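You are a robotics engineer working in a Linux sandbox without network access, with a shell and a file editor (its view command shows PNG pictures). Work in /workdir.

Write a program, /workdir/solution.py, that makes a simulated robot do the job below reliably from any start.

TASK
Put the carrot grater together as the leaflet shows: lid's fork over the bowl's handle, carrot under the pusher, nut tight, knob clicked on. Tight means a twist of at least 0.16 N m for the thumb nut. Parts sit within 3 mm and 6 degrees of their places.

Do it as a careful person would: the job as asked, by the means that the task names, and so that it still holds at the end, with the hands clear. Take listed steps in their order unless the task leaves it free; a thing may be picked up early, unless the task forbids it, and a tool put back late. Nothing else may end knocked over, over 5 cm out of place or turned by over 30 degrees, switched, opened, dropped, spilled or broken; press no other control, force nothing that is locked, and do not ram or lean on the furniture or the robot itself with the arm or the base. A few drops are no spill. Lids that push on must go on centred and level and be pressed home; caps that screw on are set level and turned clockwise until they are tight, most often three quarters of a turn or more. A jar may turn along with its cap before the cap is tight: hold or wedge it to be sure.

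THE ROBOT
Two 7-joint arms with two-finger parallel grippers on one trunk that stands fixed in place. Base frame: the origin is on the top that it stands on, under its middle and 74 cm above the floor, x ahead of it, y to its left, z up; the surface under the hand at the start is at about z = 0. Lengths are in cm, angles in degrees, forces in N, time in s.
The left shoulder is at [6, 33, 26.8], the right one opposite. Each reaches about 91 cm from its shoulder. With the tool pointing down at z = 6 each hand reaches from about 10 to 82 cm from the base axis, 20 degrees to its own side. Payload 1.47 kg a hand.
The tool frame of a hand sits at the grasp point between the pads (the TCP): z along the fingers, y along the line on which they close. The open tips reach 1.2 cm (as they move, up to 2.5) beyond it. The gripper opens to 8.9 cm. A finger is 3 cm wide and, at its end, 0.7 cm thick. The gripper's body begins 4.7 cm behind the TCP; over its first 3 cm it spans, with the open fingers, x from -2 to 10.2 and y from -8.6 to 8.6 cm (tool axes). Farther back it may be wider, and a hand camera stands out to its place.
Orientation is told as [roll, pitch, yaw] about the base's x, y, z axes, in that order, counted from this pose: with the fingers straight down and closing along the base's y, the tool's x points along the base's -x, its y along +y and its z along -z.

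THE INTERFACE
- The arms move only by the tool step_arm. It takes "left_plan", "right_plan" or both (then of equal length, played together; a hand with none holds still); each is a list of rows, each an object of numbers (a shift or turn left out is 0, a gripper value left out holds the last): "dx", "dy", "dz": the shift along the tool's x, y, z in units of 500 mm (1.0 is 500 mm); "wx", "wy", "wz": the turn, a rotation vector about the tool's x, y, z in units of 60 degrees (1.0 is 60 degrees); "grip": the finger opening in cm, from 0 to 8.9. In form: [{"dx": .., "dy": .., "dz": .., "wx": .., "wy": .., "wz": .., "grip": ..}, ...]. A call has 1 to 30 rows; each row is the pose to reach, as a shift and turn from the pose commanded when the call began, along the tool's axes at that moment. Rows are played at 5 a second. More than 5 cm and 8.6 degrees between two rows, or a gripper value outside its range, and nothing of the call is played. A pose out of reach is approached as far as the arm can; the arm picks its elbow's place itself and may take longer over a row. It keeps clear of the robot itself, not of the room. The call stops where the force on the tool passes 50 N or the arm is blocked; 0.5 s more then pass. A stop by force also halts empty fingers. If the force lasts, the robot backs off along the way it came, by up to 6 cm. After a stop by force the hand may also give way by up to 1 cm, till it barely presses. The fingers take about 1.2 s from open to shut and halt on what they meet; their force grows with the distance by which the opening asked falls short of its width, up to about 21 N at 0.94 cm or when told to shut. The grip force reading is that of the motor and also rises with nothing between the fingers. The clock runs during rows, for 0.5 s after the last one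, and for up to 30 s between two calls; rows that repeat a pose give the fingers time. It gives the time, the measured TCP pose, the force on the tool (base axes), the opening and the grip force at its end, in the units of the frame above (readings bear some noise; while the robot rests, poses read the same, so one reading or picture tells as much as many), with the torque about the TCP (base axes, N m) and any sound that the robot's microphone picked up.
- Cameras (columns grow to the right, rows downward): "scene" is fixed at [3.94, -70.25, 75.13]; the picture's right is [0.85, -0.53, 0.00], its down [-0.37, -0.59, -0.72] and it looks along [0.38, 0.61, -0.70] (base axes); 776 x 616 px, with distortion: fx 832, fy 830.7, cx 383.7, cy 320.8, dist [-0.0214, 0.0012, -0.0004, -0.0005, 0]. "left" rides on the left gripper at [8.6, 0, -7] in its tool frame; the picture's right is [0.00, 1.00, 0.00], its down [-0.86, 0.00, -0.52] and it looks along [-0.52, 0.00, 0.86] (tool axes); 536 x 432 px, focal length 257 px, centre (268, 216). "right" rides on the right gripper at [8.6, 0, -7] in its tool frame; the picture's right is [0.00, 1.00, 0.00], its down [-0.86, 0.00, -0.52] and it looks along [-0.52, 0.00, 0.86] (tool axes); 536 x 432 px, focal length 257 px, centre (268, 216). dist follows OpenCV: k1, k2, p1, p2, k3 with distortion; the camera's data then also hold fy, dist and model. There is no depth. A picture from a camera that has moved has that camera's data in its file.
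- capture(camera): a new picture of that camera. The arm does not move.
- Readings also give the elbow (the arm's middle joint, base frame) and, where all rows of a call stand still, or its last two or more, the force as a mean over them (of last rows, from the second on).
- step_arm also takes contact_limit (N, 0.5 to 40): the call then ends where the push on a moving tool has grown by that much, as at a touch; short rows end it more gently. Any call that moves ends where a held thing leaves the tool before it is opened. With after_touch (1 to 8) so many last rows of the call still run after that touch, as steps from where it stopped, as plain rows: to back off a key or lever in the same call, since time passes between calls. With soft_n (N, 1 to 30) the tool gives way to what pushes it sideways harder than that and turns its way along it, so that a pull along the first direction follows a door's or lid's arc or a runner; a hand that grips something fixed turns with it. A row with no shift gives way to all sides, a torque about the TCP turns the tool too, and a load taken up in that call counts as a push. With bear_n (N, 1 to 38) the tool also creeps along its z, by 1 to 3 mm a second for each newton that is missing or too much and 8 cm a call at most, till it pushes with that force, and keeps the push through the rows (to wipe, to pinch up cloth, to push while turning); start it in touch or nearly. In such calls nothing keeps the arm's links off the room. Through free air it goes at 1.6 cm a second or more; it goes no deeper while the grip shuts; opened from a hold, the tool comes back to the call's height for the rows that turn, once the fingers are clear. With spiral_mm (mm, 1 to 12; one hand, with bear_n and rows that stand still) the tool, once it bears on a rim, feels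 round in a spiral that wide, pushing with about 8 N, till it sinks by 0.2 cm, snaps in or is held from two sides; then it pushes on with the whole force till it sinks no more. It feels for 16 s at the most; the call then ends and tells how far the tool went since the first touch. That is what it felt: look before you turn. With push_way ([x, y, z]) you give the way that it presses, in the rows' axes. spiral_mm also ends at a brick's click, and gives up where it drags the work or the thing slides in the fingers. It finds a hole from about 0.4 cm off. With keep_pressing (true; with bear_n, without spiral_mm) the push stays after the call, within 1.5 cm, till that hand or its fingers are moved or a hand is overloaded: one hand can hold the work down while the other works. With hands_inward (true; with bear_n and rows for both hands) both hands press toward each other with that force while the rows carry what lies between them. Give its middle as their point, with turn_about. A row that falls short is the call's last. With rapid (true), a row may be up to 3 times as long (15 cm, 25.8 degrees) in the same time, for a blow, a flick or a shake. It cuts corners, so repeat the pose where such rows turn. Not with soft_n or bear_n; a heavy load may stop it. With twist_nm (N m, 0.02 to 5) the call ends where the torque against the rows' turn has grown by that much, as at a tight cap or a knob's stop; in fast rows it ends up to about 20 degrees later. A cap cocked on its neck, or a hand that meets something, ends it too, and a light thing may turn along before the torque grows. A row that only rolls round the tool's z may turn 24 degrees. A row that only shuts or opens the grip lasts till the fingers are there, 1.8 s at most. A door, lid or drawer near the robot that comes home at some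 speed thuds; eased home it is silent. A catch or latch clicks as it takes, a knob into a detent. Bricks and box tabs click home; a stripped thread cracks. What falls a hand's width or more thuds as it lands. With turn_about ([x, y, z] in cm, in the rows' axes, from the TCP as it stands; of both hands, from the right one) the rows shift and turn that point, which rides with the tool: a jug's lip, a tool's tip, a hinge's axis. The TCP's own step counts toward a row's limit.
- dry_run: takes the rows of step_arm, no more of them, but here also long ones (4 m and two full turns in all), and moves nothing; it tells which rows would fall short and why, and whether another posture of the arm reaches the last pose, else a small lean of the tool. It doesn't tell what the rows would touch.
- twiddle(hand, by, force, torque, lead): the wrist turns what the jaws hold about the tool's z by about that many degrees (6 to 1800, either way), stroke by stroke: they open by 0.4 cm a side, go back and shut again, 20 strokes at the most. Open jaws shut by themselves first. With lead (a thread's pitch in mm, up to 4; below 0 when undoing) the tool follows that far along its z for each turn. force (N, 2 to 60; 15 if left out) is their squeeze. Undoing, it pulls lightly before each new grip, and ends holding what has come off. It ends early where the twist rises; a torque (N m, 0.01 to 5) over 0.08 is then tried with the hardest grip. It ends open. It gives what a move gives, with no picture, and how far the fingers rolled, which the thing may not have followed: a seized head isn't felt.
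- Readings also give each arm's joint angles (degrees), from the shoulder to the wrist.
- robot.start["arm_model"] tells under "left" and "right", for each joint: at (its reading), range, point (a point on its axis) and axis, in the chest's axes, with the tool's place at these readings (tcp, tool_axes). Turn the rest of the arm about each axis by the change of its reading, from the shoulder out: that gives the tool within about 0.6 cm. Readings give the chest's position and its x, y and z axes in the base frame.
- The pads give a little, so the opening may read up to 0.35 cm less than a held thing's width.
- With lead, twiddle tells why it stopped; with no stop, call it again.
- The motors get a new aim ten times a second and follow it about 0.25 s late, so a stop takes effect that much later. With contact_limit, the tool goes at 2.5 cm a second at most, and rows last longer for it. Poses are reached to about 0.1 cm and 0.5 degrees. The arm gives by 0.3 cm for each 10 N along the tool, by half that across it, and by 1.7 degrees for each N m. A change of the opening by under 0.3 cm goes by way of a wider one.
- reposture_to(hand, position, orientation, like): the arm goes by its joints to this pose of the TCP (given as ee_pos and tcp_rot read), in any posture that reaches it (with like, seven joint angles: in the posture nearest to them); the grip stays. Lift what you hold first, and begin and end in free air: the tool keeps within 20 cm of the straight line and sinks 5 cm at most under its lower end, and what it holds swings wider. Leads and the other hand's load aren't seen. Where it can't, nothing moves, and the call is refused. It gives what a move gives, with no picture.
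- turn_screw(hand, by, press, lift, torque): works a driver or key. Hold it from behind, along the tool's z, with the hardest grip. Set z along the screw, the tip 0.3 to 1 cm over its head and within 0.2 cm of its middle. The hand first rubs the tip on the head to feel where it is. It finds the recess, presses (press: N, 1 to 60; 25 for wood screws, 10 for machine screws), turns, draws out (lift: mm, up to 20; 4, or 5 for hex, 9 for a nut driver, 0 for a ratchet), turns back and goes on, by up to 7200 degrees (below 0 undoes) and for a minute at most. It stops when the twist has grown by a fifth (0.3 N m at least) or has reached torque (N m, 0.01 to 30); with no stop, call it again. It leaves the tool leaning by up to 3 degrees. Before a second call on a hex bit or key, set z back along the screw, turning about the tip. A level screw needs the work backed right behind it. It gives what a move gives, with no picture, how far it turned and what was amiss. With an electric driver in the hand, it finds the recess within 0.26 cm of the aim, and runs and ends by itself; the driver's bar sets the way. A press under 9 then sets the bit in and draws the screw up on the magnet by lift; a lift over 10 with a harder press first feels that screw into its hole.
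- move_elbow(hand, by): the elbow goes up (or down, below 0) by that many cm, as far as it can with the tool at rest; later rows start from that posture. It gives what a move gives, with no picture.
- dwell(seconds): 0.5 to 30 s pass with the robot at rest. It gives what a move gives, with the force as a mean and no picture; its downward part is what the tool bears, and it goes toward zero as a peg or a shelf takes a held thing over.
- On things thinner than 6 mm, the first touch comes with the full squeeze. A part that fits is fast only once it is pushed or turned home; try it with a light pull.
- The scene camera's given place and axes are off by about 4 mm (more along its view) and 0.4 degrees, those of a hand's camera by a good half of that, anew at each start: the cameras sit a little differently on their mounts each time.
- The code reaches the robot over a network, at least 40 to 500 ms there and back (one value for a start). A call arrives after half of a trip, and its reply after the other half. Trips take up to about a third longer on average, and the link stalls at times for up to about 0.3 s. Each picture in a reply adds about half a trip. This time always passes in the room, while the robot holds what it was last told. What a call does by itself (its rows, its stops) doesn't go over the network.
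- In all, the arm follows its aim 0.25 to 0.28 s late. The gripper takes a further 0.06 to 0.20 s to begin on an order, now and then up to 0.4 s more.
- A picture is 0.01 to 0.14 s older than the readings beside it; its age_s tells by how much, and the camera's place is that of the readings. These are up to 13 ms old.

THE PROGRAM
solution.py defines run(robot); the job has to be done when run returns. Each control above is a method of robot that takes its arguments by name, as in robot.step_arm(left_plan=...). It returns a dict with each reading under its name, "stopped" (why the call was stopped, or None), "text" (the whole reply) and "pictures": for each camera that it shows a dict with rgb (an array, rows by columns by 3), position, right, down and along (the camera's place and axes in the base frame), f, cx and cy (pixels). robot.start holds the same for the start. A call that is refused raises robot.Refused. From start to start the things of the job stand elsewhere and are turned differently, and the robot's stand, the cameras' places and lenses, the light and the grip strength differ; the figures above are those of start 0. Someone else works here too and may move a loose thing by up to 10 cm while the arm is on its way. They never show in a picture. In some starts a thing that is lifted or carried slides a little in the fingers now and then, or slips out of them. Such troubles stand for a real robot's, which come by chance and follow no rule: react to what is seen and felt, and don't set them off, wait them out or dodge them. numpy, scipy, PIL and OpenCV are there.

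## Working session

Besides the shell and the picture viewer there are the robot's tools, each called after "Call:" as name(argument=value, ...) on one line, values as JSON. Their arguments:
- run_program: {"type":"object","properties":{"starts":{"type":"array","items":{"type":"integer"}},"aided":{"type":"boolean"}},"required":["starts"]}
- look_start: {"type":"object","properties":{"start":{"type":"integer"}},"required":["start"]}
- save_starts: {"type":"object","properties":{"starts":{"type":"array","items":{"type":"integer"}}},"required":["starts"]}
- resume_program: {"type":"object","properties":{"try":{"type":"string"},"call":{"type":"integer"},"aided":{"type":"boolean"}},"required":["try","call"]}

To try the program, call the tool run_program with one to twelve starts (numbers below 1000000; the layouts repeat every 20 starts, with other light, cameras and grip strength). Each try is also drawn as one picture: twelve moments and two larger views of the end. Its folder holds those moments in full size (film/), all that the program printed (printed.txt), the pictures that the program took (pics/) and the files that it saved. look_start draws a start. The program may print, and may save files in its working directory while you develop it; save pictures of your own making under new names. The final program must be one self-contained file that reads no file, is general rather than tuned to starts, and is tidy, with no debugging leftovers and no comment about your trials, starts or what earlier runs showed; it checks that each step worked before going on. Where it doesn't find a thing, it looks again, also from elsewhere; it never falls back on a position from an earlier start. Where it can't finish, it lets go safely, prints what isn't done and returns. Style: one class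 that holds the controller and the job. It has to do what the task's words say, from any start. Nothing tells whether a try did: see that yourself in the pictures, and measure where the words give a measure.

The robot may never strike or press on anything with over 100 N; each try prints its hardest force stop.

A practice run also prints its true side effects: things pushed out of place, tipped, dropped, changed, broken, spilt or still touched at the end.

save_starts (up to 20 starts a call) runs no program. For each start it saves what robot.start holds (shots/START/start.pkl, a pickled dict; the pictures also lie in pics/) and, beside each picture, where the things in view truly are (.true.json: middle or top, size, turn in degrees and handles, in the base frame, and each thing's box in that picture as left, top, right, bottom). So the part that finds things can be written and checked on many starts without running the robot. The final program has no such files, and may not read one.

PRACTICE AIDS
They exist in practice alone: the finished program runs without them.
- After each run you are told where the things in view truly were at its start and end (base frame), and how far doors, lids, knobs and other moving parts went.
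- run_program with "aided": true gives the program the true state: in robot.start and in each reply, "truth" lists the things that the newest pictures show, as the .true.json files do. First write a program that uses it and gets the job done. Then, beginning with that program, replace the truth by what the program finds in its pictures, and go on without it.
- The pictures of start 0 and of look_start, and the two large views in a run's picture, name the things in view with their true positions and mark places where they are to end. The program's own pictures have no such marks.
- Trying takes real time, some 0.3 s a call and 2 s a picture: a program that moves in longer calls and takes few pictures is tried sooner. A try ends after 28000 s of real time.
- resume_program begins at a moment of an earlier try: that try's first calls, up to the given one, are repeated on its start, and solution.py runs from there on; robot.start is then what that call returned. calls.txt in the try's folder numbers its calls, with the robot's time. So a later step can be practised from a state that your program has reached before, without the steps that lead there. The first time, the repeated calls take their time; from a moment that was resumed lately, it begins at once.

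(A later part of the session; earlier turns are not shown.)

```bash
cd /workdir && ls src dev && wc src/*.py && cat src/f_job.py
```

```text
dev:
M0.pkl
all.py
base.py
build.py
e1.py
e10.py
e2.py
e3.py
e4.py
e5.py
e6.py
e7.py
e8.py
e9.py
fall.py
fall2.py
g1.py
g2.py
g3.py
h2.py
h3.py
held.py
k1.py
kin.py
layouts.py
lg
lib.py
mkresume.py
models.py
mont.py
ortho.py
over0.png
over1.png
overview.py
slide.py
sub.py
t1.png
t2.png
t_drop.py
t_log.py
t_state.py
t_survey.py
t_w.py
v1.py
v2.py
v3.py
v4.py
v5.py
v6.py
v7.py
zoom.py

src:
a_geometry.py
b_models.py
c_vision.py
d_planning.py
e_grasps.py
f_job.py
  245  1296  9855 src/a_geometry.py
  151  1136  8436 src/b_models.py
  401  2846 21246 src/c_vision.py
  121   888  6235 src/d_planning.py
   94   681  5302 src/e_grasps.py
  718  3913 36490 src/f_job.py
 1730 10760 87564 total

# ---------------------------------------------------------------- the job

STEPS = ('spindle', 'disc', 'lid', 'carrot', 'pusher', 'crank', 'nut', 'knob')
LOOKOUTS = {  # the spot on the table, and the heading and tilt of the hand
    'right': (((42, -5), 20, -31), ((18, -10), 30, -10), ((45, -35), 0, -31), ((20, -42), -20, 0)),
    'left': (((48, 35), 0, -31), ((50, 8), -40, -31), ((22, 8), -30, -10), ((22, 35), 0, 0))}
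PARKED = {hand: from_polar(hand, (32, 50 * np.sign(base[1]), 32, 0, 0, 0)) for hand, base in BASES.items()}

# A part that keeps catching is tried with these shifts (toward the camera, aside) and steps of turn.
TRIALS = ((0, 0, 0), (0, 0, 0), (-.12, 0, 0), (0, 0, 1), (.12, 0, 0), (0, 0, -1), (0, .12, 0), (0, -.12, 0),
          (-.24, 0, 0), (0, 0, 2), (.24, 0, 0), (0, 0, -2), (-.12, .12, 1), (.12, -.12, -1), (-.12, -.12, -1),
          (.12, .12, 1))

TIGHT = .16
THREAD = .55


class GraterJob:
    """Drives the robot and does the job. A step that fails raises RuntimeError and is tried again."""

    def __init__(self, robot):
        self.robot, self.readings = robot, robot.start
        self.aim = {hand: self.tool(hand) for hand in BASES}
        self.mount = dict.fromkeys(BASES, CAMERA)
        self.calibrated = set()
        self.tint = {}
        self.parked = set()
        self.ground = [(TOP, pose((40, 0, 2), (0, 0, -90)))]
        self.room = list(FIXTURES)
        self.places = {}            # the pose of each part that is known and not in a hand
        self.clues = {}             # where a lost part last was
        self.built = ['bowl']
        self.touched = False        # whether the grater was worked on since it was last looked over
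        self.load = None            # the part in a hand
        self.grasp = None           # the latest plan
        self.spoilt = []            # plans that went wrong

    # ------------------------------------------------------------ what is known

    def tool(self, hand):
        turn = Rotation.from_euler('xyz', self.readings[hand + '_tcp_rot'], degrees=True)
        return pose(self.readings[hand + '_ee_pos'], turn.as_rotvec(degrees=True)) @ attitude(180)

    def opening(self, hand):
        return self.readings[hand + '_grip_width']

    def carries(self, hand):
        return self.load is not None and self.load.hand == hand

    def things(self, names):
        return [(PARTS[name].form, self.places[name]) for name in names if name in self.places]

    def scene(self, without=None):
        return self.ground + self.room + self.things(name for name in self.places if name != without)

    def seat(self, name, height=0, mate=None):
        """A part's place, or one `height` over it, as set by the part that it meets."""
        mate = mate or PARTS[name].catches[-1][1]
        return self.places[mate] @ inverse(PARTS[mate].seat) @ PARTS[name].seat @ pose(height * UP)

    def base(self):
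        """The part that best shows where the grater stands."""
        return 'lid' if 'lid' in self.built else 'bowl'

    def shift(self, names, motion):
        self.places.update({name: motion @ self.places[name] for name in names if name in self.places})

    def lose(self, name, place):
        self.places.pop(name, None)
        self.clues[name] = place[:3, 3] * (1, 1, 0)

    # ------------------------------------------------------------ moving

    def play(self, hand, poses, **options):
        """Moves a hand through the poses. Tells whether it got to the last one."""
        poses = list(poses) + [poses[-1]]
        self.parked.discard(hand)
        for first in range(0, len(poses), 30):
            chunk, start = poses[first:first + 30], self.aim[hand]
            self.readings = self.robot.step_arm(**{hand + '_plan': rows(start, chunk)}, **options)
            tool = self.tool(hand)
            aim = nearest([start] + chunk, tool) if self.readings['stopped'] else chunk[-1]
            error = change(aim, tool)
            short = length(error[:3]) > .8 or length(error[3:]) > 3
            self.aim[hand] = tool if short else nudged(aim, *(.15 * error).reshape(2, 3))
            self.check_load()
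            if short or self.readings['stopped']:
                return False
        return True

    def check_load(self):
        load = self.load
        if load:
            load.clicked |= 'snap' in self.readings['text']
            if self.opening(load.hand) < load.pinch.width - .55:
                self.load = None
                self.lose(load.name, self.tool(load.hand) @ load.grip)
                self.rise(load.hand)
                raise RuntimeError(f'the {load.name} slipped out of the fingers')

    def move(self, hand, goal, step, **options):
        return self.play(hand, line(self.aim[hand], goal, step), **options)

    def lift(self, hand, height):
        self.move(hand, raised(self.aim[hand], height), .8 if self.carries(hand) else 2)

    def rise(self, hand, room=1):
        """Opens an empty hand a little and takes it straight up, clear of the grater."""
        self.set_grip(hand, min(self.opening(hand) + room, WIDE))
        self.lift(hand, max(22 - self.aim[hand][2, 3], 5))

    def set_grip(self, hand, opening):
        if abs(opening - self.opening(hand)) > .3:
            self.readings = self.robot.step_arm(**{hand + '_plan': [{'grip': float(opening)}]})

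    def empty_way(self, hand, goal, opening, step):
        lowest = 21 if length((goal - self.aim[hand])[:3, 3]) > 5 else 0
        return route(hand, self.aim[hand], goal, hand_balls(opening), self.scene(), step, lowest)

    def loaded_way(self, load, start, goal, step):
        balls = np.r_[hand_balls(load.pinch.width), load_balls(load.kind.form, load.grip)]
        return route(load.hand, start, goal, balls, self.scene(load.name), step, 0)

    def travel(self, hand, goal, alone=True):
        """Takes a hand to a pose by a clear way. A load is carried low and slowly."""
        if alone:
            self.make_room(hand)
        for _ in range(3):
            if self.carries(hand):
                poses = self.loaded_way(self.load, self.aim[hand], goal, 1)
            else:
                poses = self.empty_way(hand, goal, self.opening(hand), 3)
            arrived = poses and self.play(hand, poses)
            if not arrived or self.readings[hand + '_elbow'][2] < 48:
                self.readings = self.robot.move_elbow(hand=hand, by=20)
            if arrived:
                return
        raise RuntimeError(f'the {hand} hand found no way')

    def reaches(self, hand, *legs):
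        """Whether the arm can follow some ways, one after the other."""
        poses = [place for leg in legs for place in leg]
        plan = rows(self.aim[hand], poses[::-(len(poses) // 31 + 1)][::-1])
        with suppress(self.robot.Refused):
            return all(legs) and f'{hand} hand would fall short' not in self.robot.dry_run(**{hand + '_plan': plan})
        return False

    def park(self, hand):
        if hand not in self.parked:
            self.travel(hand, PARKED[hand], alone=False)
            self.readings = self.robot.move_elbow(hand=hand, by=20)
            self.parked.add(hand)

    def make_room(self, hand):
        self.park('left' if hand == 'right' else 'right')

    def unwind(self, hand):
        """Rolls the wrist away from the nearer end of its range."""
        roll = self.readings[hand + '_joint angles'][6] * self.robot.start['arm_model'][hand]['axis'][6][2]
        self.move(hand, nudged(self.aim[hand], turn=(0, 0, -roll / 3)), 3)

    # ------------------------------------------------------------ looking

    def snapshot(self, hand):
        picture, tool = self.robot.capture(camera=hand)['pictures'][hand], self.tool(hand)
        return Record(hand=hand, rgb=np.float32(picture['rgb']), tool=tool, opening=self.opening(hand),
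                      focal=picture['f'], centre=np.array([picture['cx'], picture['cy']]) - .5)

    def snapshots(self, hand, tools):
        """Pictures from those of the poses that an empty hand can get to."""
        shots = []
        for tool in tools:
            if np.isfinite(strain(hand, tool)) and clearance(hand, tool, hand_balls(WIDE), self.scene()) > 1:
                with suppress(RuntimeError):
                    self.travel(hand, tool)
                    self.set_grip(hand, WIDE)
                    shots.append(self.snapshot(hand))
        return shots

    def views(self, shots, scene):
        """Snapshots made ready for fitting, with the things that could hide something in them."""
        views = [altered(shot, eye=shot.tool @ self.mount[shot.hand], scene=[], depth=np.inf, known=NOTHING,
                         doubt=1e-6 if shot.hand in self.calibrated else .3) for shot in shots]
        return [staged(tinted(view, self.tint[view.hand]), [(fingers(view.opening), view.tool)] + scene)
                for view in views]

    def lookouts(self, hand, turn=0):
        return [viewpoint((*spot, 0), 37, heading + turn, tilt) for spot, heading, tilt in LOOKOUTS[hand]]

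    def survey(self):
        """Finds the bowl, the room about it and the loose parts, and calibrates both cameras."""
        self.unwind('left')
        self.park('left')
        self.unwind('right')
        self.places, self.calibrated, shots = {}, set(), []
        for hand in LOOKOUTS:
            own = self.snapshots(hand, self.lookouts(hand))
            if not own:
                raise RuntimeError(f'the {hand} hand could not look round')
            self.tint[hand] = table_tint(own)
            if not ('bowl' in self.places or self.locate('bowl', self.views(own, self.scene())) or self.search('bowl')):
                raise RuntimeError('the bowl was not found')
            self.calibrate(hand, own)
            shots += own
        self.furnish(shots)
        views = self.views(shots, self.scene())
        for name in ('lid', 'disc', 'spindle', 'crank', 'pusher', 'carrot', 'knob', 'nut'):
            if self.locate(name, views):
                views = [staged(view, self.things([name])) for view in views]
        for name in STEPS:
            if name not in self.places:
                self.search(name)

    def calibrate(self, hand, shots):
        """Finds how a camera sits on its hand, from views of the bowl from all round."""
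        bowl = self.places['bowl']
        rim = apply(bowl, 4.8 * UP)
        tools = [viewpoint(rim, 18, bearing(rim - BASES[hand]) + roll, tilt)
                 for roll, tilt in ((-100, -10), (-30, -31), (30, 10), (100, -10))]
        shots = shots + self.snapshots(hand, [raised(tool, 20 - tool[2, 3]) for tool in tools])
        kind, views = PARTS['bowl'], [screened(view, STEEL) for view in self.views(shots, self.ground)]
        result = best(fit(kind.form, guess, views, (1, 1, .02, .001, .001, 5), 14)
                      for guess in twins(kind, upright(raised(bowl, 1 - bowl[2, 3])), views))
        if result.support < .5:
            raise RuntimeError(f'the {hand} camera could not be calibrated')
        self.mount[hand], self.places['bowl'] = self.mount[hand] @ result.remount, result.pose
        self.ground = [(TOP, result.pose), (BOARD, result.pose)]
        self.calibrated.add(hand)

    def furnish(self, shots):
        """Adds what stands behind the board to the room."""
        board = self.ground[-1][1]
        views = best_views(LEAFLET, board @ LEAFLET_PLACE, self.views(shots, []), 3)
        leaflet = best(fit(LEAFLET, board @ pose((aside, 0, 0)) @ LEAFLET_PLACE, views, (1, 2, .3, .1, .5, 2), 14)
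                       for aside in range(-8, 9, 2))
        self.room = FIXTURES + [(PEG, board), (WALL, board), (LEAFLET_BULK, leaflet.pose)]

    def locate(self, name, views, fallen=False):
        bowl = self.places['bowl'] if fallen and name == 'spindle' else None
        result = views and find(PARTS[name], views, fallen, bowl)
        if not result or result.score < .7:
            return False
        self.places[name] = result.pose
        return True

    def search(self, name):
        """Looks for a part where it last was, and then from all over the table."""
        def found(shots):
            return self.locate(name, self.views(shots, self.scene()), name != 'bowl')

        def circle(spot):
            tours = {side: [viewpoint(spot, 34, bearing(spot - BASES[side]) + roll, -15) for roll in (-70, 0, 70)]
                     for side in self.tint}
            side = min(tours, key=lambda side: strain(side, tours[side][1]) + .3 * (side in self.parked))
            return self.snapshots(side, tours[side])

        if name in self.clues and found(circle(self.clues[name])):
            return True
        for turn, hand in product((0, 40, -40), self.tint):
            for tool in self.lookouts(hand, turn):
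                if found(self.snapshots(hand, [tool])):
                    self.lose(name, self.places[name])
                    if found(circle(self.clues[name])):
                        return True
        return False

    def spot(self, name, hand):
        """Looks at a loose part from where the hand is."""
        result = settle(PARTS[name], self.places[name], self.views([self.snapshot(hand)], self.scene(name)))
        if result.score < .7 and result.expected > 50:
            self.lose(name, self.places[name])
            raise RuntimeError(f'the {name} is not where it was')
        self.places[name] = result.pose

    def confirm(self, name, hand):
        """Looks whether a part is still there, now that the fingers are about it."""
        views = self.views([self.snapshot(hand)], self.scene(name))
        result = fit(PARTS[name].form, self.places[name], views, (.15, .15, .05, .3, .3, 1))
        if result.support < .3 and result.expected > 50:
            self.lose(name, self.places[name])
            raise RuntimeError(f'the {name} is not between the fingers')
        self.places[name] = result.pose

    def refit(self, name, shots, hiding=()):
        """Fits a built-in part again. Tells whether the pictures leave no doubt that it is there."""
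        kind, place = PARTS[name], self.places[name]
        views = self.views(shots, self.things(set(self.places) - {name}) + list(hiding))
        result = fit(kind.form, place, views, PLAY[name])
        if len(shots) > 1:
< truncated lines 359-480 >
...(takewhile(lambda grasp: grasp.cost < 3, first), self.detours(name), later):
            hand, stops = grasp.hand, grasp.stops
            self.make_room(hand)
            if self.reaches(hand, self.empty_way(hand, grasp.hover, grasp.opening, 30), [grasp.tool],
                            self.loaded_way(grasp, grasp.hover, stops[0], 30), stops[-2:]):
                self.grasp = grasp
                return grasp
        self.lose(name, self.places[name])
        raise RuntimeError(f'no grasp takes the {name} to its place')

    def approach(self, name):
        """Brings the open fingers over a part, and plans the grasp anew from what the hand sees there."""
        grasp = self.plan(name)
        for _ in range(4):
            hand = grasp.hand
            self.set_grip(hand, grasp.opening)
            self.travel(hand, grasp.hover)
            self.spot(name, hand)
            grasp = self.plan(name)
            if grasp.hand == hand and apart(self.aim[hand], grasp.hover) < 3:
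                self.set_grip(hand, grasp.opening)
                self.move(hand, grasp.hover, 1.5)
                return grasp
        raise RuntimeError(f'the hand did not settle over the {name}')

    def pick(self, name):
        if name not in self.places and not self.search(name):
            raise LookupError(f'the {name} is nowhere to be seen')
        grasp = self.approach(name)
        hand, pinch = grasp.hand, grasp.pinch
        try:
            if not self.move(hand, grasp.tool, .45, contact_limit=5):
                raise RuntimeError(f'the fingers met something on the way to the {name}')
            self.confirm(name, hand)
            grip = inverse(self.tool(hand)) @ self.places[name]
            if length((pad_frame(pinch, grip) - pad_frame(pinch, grasp.grip))[:3, 3]) > .55:
                raise RuntimeError(f'the {name} is not well between the fingers')
            self.set_grip(hand, 0)
            if abs(self.opening(hand) - pinch.width) > .4:
                raise RuntimeError(f'the fingers did not close on the {name}')
        except RuntimeError:
            self.set_grip(hand, grasp.opening)
            self.move(hand, grasp.hover, 1.5)
            raise
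        del self.places[name]
        back = grasp.stops[-1] if grasp.detour else grasp.tool
        self.load = altered(grasp, grip=squeezed(pinch, grip), back=back, rest=back @ grip,
                            bias=np.zeros(3), clicked=False)
        self.move(hand, grasp.hover, .6)
        self.watch_load()

    # ------------------------------------------------------------ putting a part in

    def load_offset(self):
        """Where the load is from its seat."""
        return (self.tool(self.load.hand) @ self.load.grip - self.seat(self.load.name))[:3, 3]

    def load_goal(self, height):
        """The load's pose at a height over its seat, turned so that the hand is about as planned."""
        load = self.load
        mate = next((mate for catch, mate in load.kind.catches if catch < height + .45), None)
        turn = yaw(load.stops[0] @ load.grip)
        if load.kind.key:
            turn += wrapped(yaw(self.places[load.kind.key[0]]) - turn, load.kind.key[1])
        return pose(self.seat(load.name, height, mate)[:3, 3], (0, 0, turn))

    def lower(self, height, end, shift, turn):
        """Lowers the load from a height, a little shifted and turned, till it touches something."""
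        load = self.load
        shift = load.bias + spin(yaw(self.aim[load.hand] @ attitude(0)))[:3, :2] @ shift
        tools = [nudged(self.load_goal(level), shift, turn * UP) @ inverse(load.grip)
                 for level in descent(height, end, [catch for catch, _ in load.kind.catches])]
        stops = self.stops(load.name, load.grip, self.load_goal(0))
        if clearance(load.hand, stops, hand_balls(self.opening(load.hand)), self.scene()) < -.3:
            raise RuntimeError(f'the {load.name} has shifted too far in the fingers')
        if self.move(load.hand, tools[0], .5, contact_limit=6):
            self.play(load.hand, tools, contact_limit=4 if load.name == 'pusher' else 2.5)

    def wiggle(self):
        """Bears lightly on the spindle while the load circles and twists, so that the squares can meet."""
        hand, start = self.load.hand, self.aim[self.load.hand]
        hub, height = (start @ self.load.grip)[:3, 3], self.tool(hand)[2, 3]
        poses = [nudged(about(hub, 12 * np.sin(2 * np.pi * phase) * UP) @ start,
                        .15 * np.sqrt(abs(np.sin(np.pi * phase))) * spin(5 * 360 * phase)[:3, 0])
                 for phase in np.arange(1, 31) / 30]
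        self.readings = self.robot.step_arm(**{hand + '_plan': rows(start, poses)}, bear_n=2.5,
                                            push_way=(-UP @ start[:3, :3]).tolist())
        self.aim[hand] = self.tool(hand) if self.readings['stopped'] else raised(start, self.tool(hand)[2, 3] - height)
        self.check_load()

    def ease(self):
        """Lifts the load off a catch. If it is still pushed aside then, it is off centre and gives way."""
        load = self.load
        self.lift(load.hand, .45)
        self.readings = self.robot.dwell(seconds=1)
        self.check_load()
        push = np.multiply(self.readings[load.hand + '_wrist_force'], (1, 1, 0))
        if length(push) > 1.2:
            load.bias += .13 * push / length(push)

    def insert(self):
        """Takes the load onto its seat. Where it catches, it is wiggled, or lifted and tried again."""
        load, self.touched = self.load, True
        catches, offset = load.kind.catches, self.load_offset()
        catch, height, misses = catches[0], min(offset[2], catches[0][0] + 1.5), 0
        squared = load.kind.key == ('spindle', 90)
        if length(offset[:2]) > .6:
            height = catch[0] + 1.5
            self.travel(load.hand, self.load_goal(height) @ inverse(load.grip))
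        for _ in TRIALS:
            self.watch_load(catch[1], 1.4 if misses < 5 else 1.09)
            *shift, turn = TRIALS[misses]
            turn *= 20 if squared else 1.5
            end = self.drop(load.name, load.grip)
            self.lower(height, end if end > .1 else -.25, shift, turn)
            height = self.load_offset()[2]
            if height < end + (.9 if load.name == 'knob' else .3):
                return
            met = min(catches, key=lambda other: abs(other[0] - height))
            catch, misses = met, misses + 1 if met == catch else 1
            if squared:
                self.wiggle()
            if self.load_offset()[2] < min(height, catch[0]) - .3:
                misses = 0
            elif height > catches[0][0] - .3:
                self.lift(load.hand, 1.5)       # far enough to see the tip that it rested on
            else:
                self.ease()
            height = self.load_offset()[2]
        raise RuntimeError(f'the {load.name} did not go in')

    def press_home(self):
        """Pushes the knob down till it clicks."""
        load = self.load
        for limit in (3, 3, 2):
            if not load.clicked:
                depth = max(self.load_offset()[2], 0) + .3
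                self.move(load.hand, raised(self.aim[load.hand], -depth), .06, contact_limit=limit)
        if not load.clicked and self.load_offset()[2] > .15:
            raise RuntimeError('the knob did not click on')

    def let_go(self):
        """Leaves the load where it is. One that belongs to the crank is first swung over the handle."""
        load, self.load = self.load, None
        self.places[load.name] = self.tool(load.hand) @ load.grip
        if load.name in ('crank', 'knob') and length((self.places[load.name] - self.seat(load.name))[:3, 3]) < .6:
            self.swing_crank(load.hand, [load.name])
        self.rise(load.hand)

    def set_down(self):
        """Takes the load clear of the grater and sets it down, if it can at its place of rest."""
        load, offset = self.load, self.load_offset()
        if length(offset[:2]) < 1.5:
            self.lift(load.hand, max(load.kind.catches[0][0] + 1.5 - offset[2], 0))
        tool = load.rest @ inverse(load.grip)
        if clearance(load.hand, tool, hand_balls(load.opening), self.scene()) < 0:
            tool = load.back
        with suppress(RuntimeError):
            self.travel(load.hand, raised(tool, 4))
        if self.load:
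            depth = -ground_under(load.kind, self.aim[load.hand] @ load.grip, self.ground).max()
            self.play(load.hand, [raised(self.aim[load.hand], height - depth) for height in descent(depth, -1.2, [0])],
                      contact_limit=2.5)
            self.let_go()
            self.places[load.name] = rested(load.kind, self.places[load.name], self.ground)

    def install(self, name):
        """Puts a part in its place, after setting right what an earlier attempt has left."""
        if self.load:
            self.set_down()
        if not (self.touched and self.sits(name)):
            self.pick(name)
            if self.load.detour:
                self.set_down()
                self.pick(name)
            if self.load.detour:
                raise RuntimeError(f'the {name} is still hard to reach')
            self.insert()
            if name == 'knob':
                self.press_home()
            self.let_go()
            if not self.sits(name):
                raise RuntimeError(f'the {name} does not sit in its place')
        self.built.append(name)

    # ------------------------------------------------------------ the crank and the nut

    def crank_error(self):
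        return wrapped(yaw(self.places['crank']) - yaw(self.places['bowl']))

    def swing_crank(self, hand, riders=()):
        """Takes the crank round, with the hand that is on it, till it points along the bowl's handle."""
        error = self.crank_error()
        motions = [about(self.places['crank'][:3, 3], -angle * UP)
                   for angle in np.linspace(0, error, int(abs(error) / 3) + 2)]
        self.play(hand, [motion @ self.aim[hand] for motion in motions], contact_limit=6)
        self.shift({'spindle', 'disc', 'crank', *riders}, motions[-1])

    def cage(self, width):
        """Sets the right hand's fingers loosely about the crank's end, which is so wide, and swings it."""
        crank, opening = upright(self.places['crank']), width + 1.4
        self.make_room('right')
        self.set_grip('right', opening)
        for tilt in (60, 52, 68):
            tool = crank @ pose((5.3, 0, .5)) @ attitude(0, tilt) @ pose(-2.2 * UP)
            outside = nudged(tool, 4 * crank[:3, 0])
            if self.reaches('right', self.empty_way('right', outside, opening, 30), [tool]):
                self.travel('right', outside)
                if self.move('right', tool, .4, contact_limit=4):
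                    self.set_grip('right', width + .4)
                    self.swing_crank('right', ['knob'] if 'knob' in self.built else [])
                    return
                self.move('right', outside, 1)
        raise RuntimeError('the crank could not be held')

    def uncage(self):
        self.set_grip('right', self.opening('right') + 1)
        self.move('right', nudged(self.aim['right'], 4 * self.places['crank'][:3, 0]), 1)

    def screw(self):
        """Turns the nut down with the left hand, a few lobes to a stroke, till it holds against the twist."""
        def turned(angle):
            return nudged(start, -angle / 3000 * UP, -angle * UP)

        axis = self.seat('nut')[:3, 3]
        heading = min(yaw(self.places['bowl']) + 180, bearing(axis - BASES['left']) + 140)
        start = pose(axis + (fingertip(2.5) - .1) * UP) @ attitude(heading)
        self.set_grip('left', 4)
        self.travel('left', raised(start, 4), alone=False)
        if not self.move('left', start, .4, contact_limit=5):
            raise RuntimeError('the fingers did not get round the nut')
        idle, twists = [], []
        for _ in range(26):
            idle.append(self.readings['left_torque'][2])
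            self.set_grip('left', 0)
            if abs(self.opening('left') - 2.5) > .4:
                raise RuntimeError('the fingers did not close on the nut')
            for angle in (0, 45, 90):
                self.play('left', [turned(angle + step) for step in (5, 15, 30, 45)])
                twists.append(self.readings['left_torque'][2] - np.mean(idle))
                if twists[-1] > TIGHT + .07 or sum(twist > TIGHT + .02 for twist in twists) > 3:
                    return
            self.set_grip('left', 3.6)
            self.play('left', [turned(angle) for angle in (130, *range(120, -1, -15))])
        raise RuntimeError('the nut did not get tight')

    def tighten(self):
        """Screws the nut down while the right hand keeps the crank from turning."""
        if self.touched:
            self.look_over()
        self.touched = True
        self.cage(1.34)
        try:
            self.screw()
        finally:
            self.rise('left', 1.5)
            self.park('left')
            self.uncage()
        if self.height_over_seat('nut', self.look_over(), (0, -THREAD)) > -THREAD / 2:
            raise RuntimeError('the nut is not down on the crank')
        self.touched = False

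    def point_crank(self):
        """Makes sure that the crank ends over the handle."""
        if abs(self.crank_error()) > 2:
            try:
                self.cage(2.36)
                self.uncage()
            finally:
                self.look_over()
            if abs(self.crank_error()) > 3:
                raise RuntimeError('the crank does not point along the handle')

    # ------------------------------------------------------------ the whole job

    def withdraw(self):
        if self.load:
            self.set_down()
        for hand in BASES:
            self.park(hand)

    def persist(self, action, attempts):
        """Tries an action till it works. Tells whether it did."""
        for _ in range(attempts):
            try:
                action()
                return True
            except (RuntimeError, ValueError, self.robot.Refused) as trouble:
                print(f'Trouble: {trouble}.')
                self.spoilt += [self.grasp] if self.grasp else []
            except LookupError as loss:
                print(f'Trouble: {loss}.')
                break
        return False

    def run(self):
        steps = [(f'put the {name} in', partial(self.install, name), 8) for name in STEPS]
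        steps = [('find the parts', self.survey, 3), *steps[:-1], ('tighten the nut', self.tighten, 3),
                 steps[-1], ('point the crank along the handle', self.point_crank, 3)]
        while steps and self.persist(*steps[0][1:]):
            del steps[0]
        undone = [task for task, _, _ in steps] + ([] if self.persist(self.withdraw, 3) else ['take the hands away'])
        print('Not done: ' + ', '.join(undone) + '.' if undone else 'The grater is put together.')


def run(robot):
    GraterJob(robot).run()
```

```bash
cd /workdir && sed -n 275,410p src/f_job.py
```

```text
    def confirm(self, name, hand):
        """Looks whether a part is still there, now that the fingers are about it."""
        views = self.views([self.snapshot(hand)], self.scene(name))
        result = fit(PARTS[name].form, self.places[name], views, (.15, .15, .05, .3, .3, 1))
        if result.support < .3 and result.expected > 50:
            self.lose(name, self.places[name])
            raise RuntimeError(f'the {name} is not between the fingers')
        self.places[name] = result.pose

    def refit(self, name, shots, hiding=()):
        """Fits a built-in part again. Tells whether the pictures leave no doubt that it is there."""
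        kind, place = PARTS[name], self.places[name]
        views = self.views(shots, self.things(set(self.places) - {name}) + list(hiding))
        result = fit(kind.form, place, views, PLAY[name])
        if len(shots) > 1:
            guesses = twins(kind, place, views) if name == 'spindle' else [place]
            result = best([result] + [fit(kind.form, guess, views, PLAY[name], 14) for guess in guesses])
        if result.support > .4 and result.expected > 20:
            motion = upright(result.pose) @ inverse(upright(place))
            self.shift(self.built if name == self.base() else (), raised(motion, -motion[2, 3]))
            self.places[name] = result.pose
        return result.support > (.35 if len(shots) > 1 else .22) or result.expected < 60

    def watch_load(self, mate=None, odds=1.4):
        """Looks how the load sits in the fingers, and where the part is that it has to meet."""
        load, shot = self.load, self.snapshot(self.load.hand)
        result = fit_held(load.kind.form, load.pinch, load.grip, self.views([shot], self.things(self.built)), odds)
        if result.support < .33:
            raise RuntimeError(f'the {load.name} does not look right in the fingers')
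        load.grip = result.pose
        if mate and not self.refit(mate, [shot], [(load.kind.form, shot.tool @ load.grip)]):
            raise RuntimeError(f'the {mate} is not where it was')

    def look_over(self):
        """Looks at the grater from several sides and fits its parts again. Returns the snapshots."""
        hand = min(BASES, key=lambda hand: hand in self.parked)
        for _ in range(2):
            bowl = self.places['bowl']
            tools = [bowl @ pose(22 * UP) @ attitude(heading) for heading in (30, 105, 180)]
            tools = min(tools, tools[::-1], key=lambda order: apart(order[0], self.aim[hand]))
            shots = self.snapshots(hand, tools)
            if shots and self.refit(self.base(), shots):
                for name in self.built:
                    if name in PLAY and name != self.base():
                        self.places[name][:2, 3] = self.places[self.base()][:2, 3]
                        self.refit(name, shots)
                return shots
            self.find_grater()
        raise RuntimeError('the grater could not be made out')

    def find_grater(self):
        """Searches for the bowl after it has been pushed aside. What is built into it goes along."""
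        before = {name: self.places.pop(name) for name in self.built}
        self.lose('bowl', before['bowl'])
        motion = upright(self.places['bowl']) @ inverse(before['bowl']) if self.search('bowl') else pose()
        self.places.update(before)
        self.shift(self.built, raised(motion, -motion[2, 3]))

    def height_over_seat(self, name, shots, heights):
        """Looks for a part at some heights over its seat. Returns its height, or infinity if it is amiss."""
        kind, seat = PARTS[name], self.seat(name)
        views = [screened(view, kind.sign[0]) for view in self.views(shots, self.things(set(self.built) - {name}))]
        start = pose(seat[:3, 3], (0, 0, yaw(self.places.get(name, seat))))
        result = best(fit(kind.form, guess, views, (.1, .1, .1, 1, 1, 3))
                      for height in heights for guess in twins(kind, raised(start, height), views))
        if result.support < (.18 if name == 'carrot' else .42):     # the carrot is deep in the chute's shade
            self.lose(name, seat)
            return np.inf
        self.places[name] = result.pose
        offset = result.pose[:3, 3] - seat[:3, 3]
        return offset[2] if length(offset[:2]) < .45 and lean(result.pose) < 7 else np.inf

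    def sits(self, name):
        """Looks the grater over, and tells whether a part sits in its place."""
        shots, self.touched = self.look_over(), False
        if name in self.places and length((self.places[name] - self.seat(name))[:2, 3]) > 2:
            return False
        return self.height_over_seat(name, shots, [0] + [catch for catch, _ in PARTS[name].catches]) < .35

    # ------------------------------------------------------------ picking a part up

    def goals(self, name):
        """The poses in which a part can go onto its seat."""
        kind = PARTS[name]
        turns = np.arange(0, 360, 15)
        if kind.key:
            turns = yaw(self.places[kind.key[0]]) + np.arange(0, 360, kind.key[1])
        if kind.period == 360:
            turns = [min(turns, key=lambda turn: abs(wrapped(turn - yaw(self.places['bowl']))))]
        return [pose(self.seat(name)[:3, 3], (0, 0, turn)) for turn in turns]

    def drop(self, name, grip):
        """How far over its seat a part has to be let go, since the fingers can't enter the chute."""
        height, mate = PARTS[name].catches[0]
        return max(height + .3 - tip_height(PARTS[name].pinches[0], grip), 0) if mate == 'lid' else 0

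    def stops(self, name, grip, goal):
        """Poses of the hand on a part's way down to its seat."""
        heights = np.linspace(PARTS[name].catches[0][0] + 1.5, self.drop(name, grip), 6)
        ends = [pose(goal[:3, 3], (0, 0, yaw(self.places['bowl'])))] if name == 'crank' else []
        return [place @ inverse(grip) for place in [raised(goal, height) for height in heights] + ends]

    def options(self, name, start, pinch, rests=()):
        """Grasps that take a part from `start` to its seat, or else to one of some `rests`."""
        def reluctance(hand, tool):
            repeats = sum(old.hand == hand and apart(old.tool, tool) < 3 for old in self.spoilt)
            way = apart(raised(self.aim[hand], tool[2, 3] - self.aim[hand][2, 3]), tool)
            return way / 150 - .6 * (way < 2) + .5 * repeats

        def stops(grip, goal):
            if rests:
                return [raised(goal, height) @ inverse(grip) for height in (4, 0)]
            return self.stops(name, grip, goal)

        def fits(hand, balls, grip, goal):
            return clearance(hand, stops(grip, goal), balls, scene) > .1

        kind, scene = PARTS[name], self.scene(name)
        for grasp in grasps(kind, pinch, start, rests or self.goals(name), self.ground,
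                            scene[len(self.ground):], reluctance, fits):
            yield altered(grasp, name=name, kind=kind, stops=stops(grasp.grip, grasp.goal), detour=bool(rests))

    def detours(self, name):
        """Grasps that take a part to a free place, from where it is easy to put in."""
        kind, start, others = PARTS[name], self.places[name], self.scene(name)[len(self.ground):]
        rest = tilted(kind, start, kind.leans[rest_angle(kind, start)])
        for places in islice(free_places(kind, rest, self.ground, others), 3):
            onward = [(grasp.cost, place) for place in places
                      for grasp in islice(self.options(name, rested(kind, place, self.ground), kind.pinches[0]), 1)]
            rests = [place for cost, place in onward if cost < min(cost for cost, _ in onward) + .3]
            options = [self.options(name, start, pinch, rests) for pinch in kind.pinches if rests]
            yield from islice(merge(*options, key=lambda grasp: grasp.cost), 8)

    def plan(self, name):
        """Chooses the easiest grasp that takes a part to its seat, if need be by a detour."""
```

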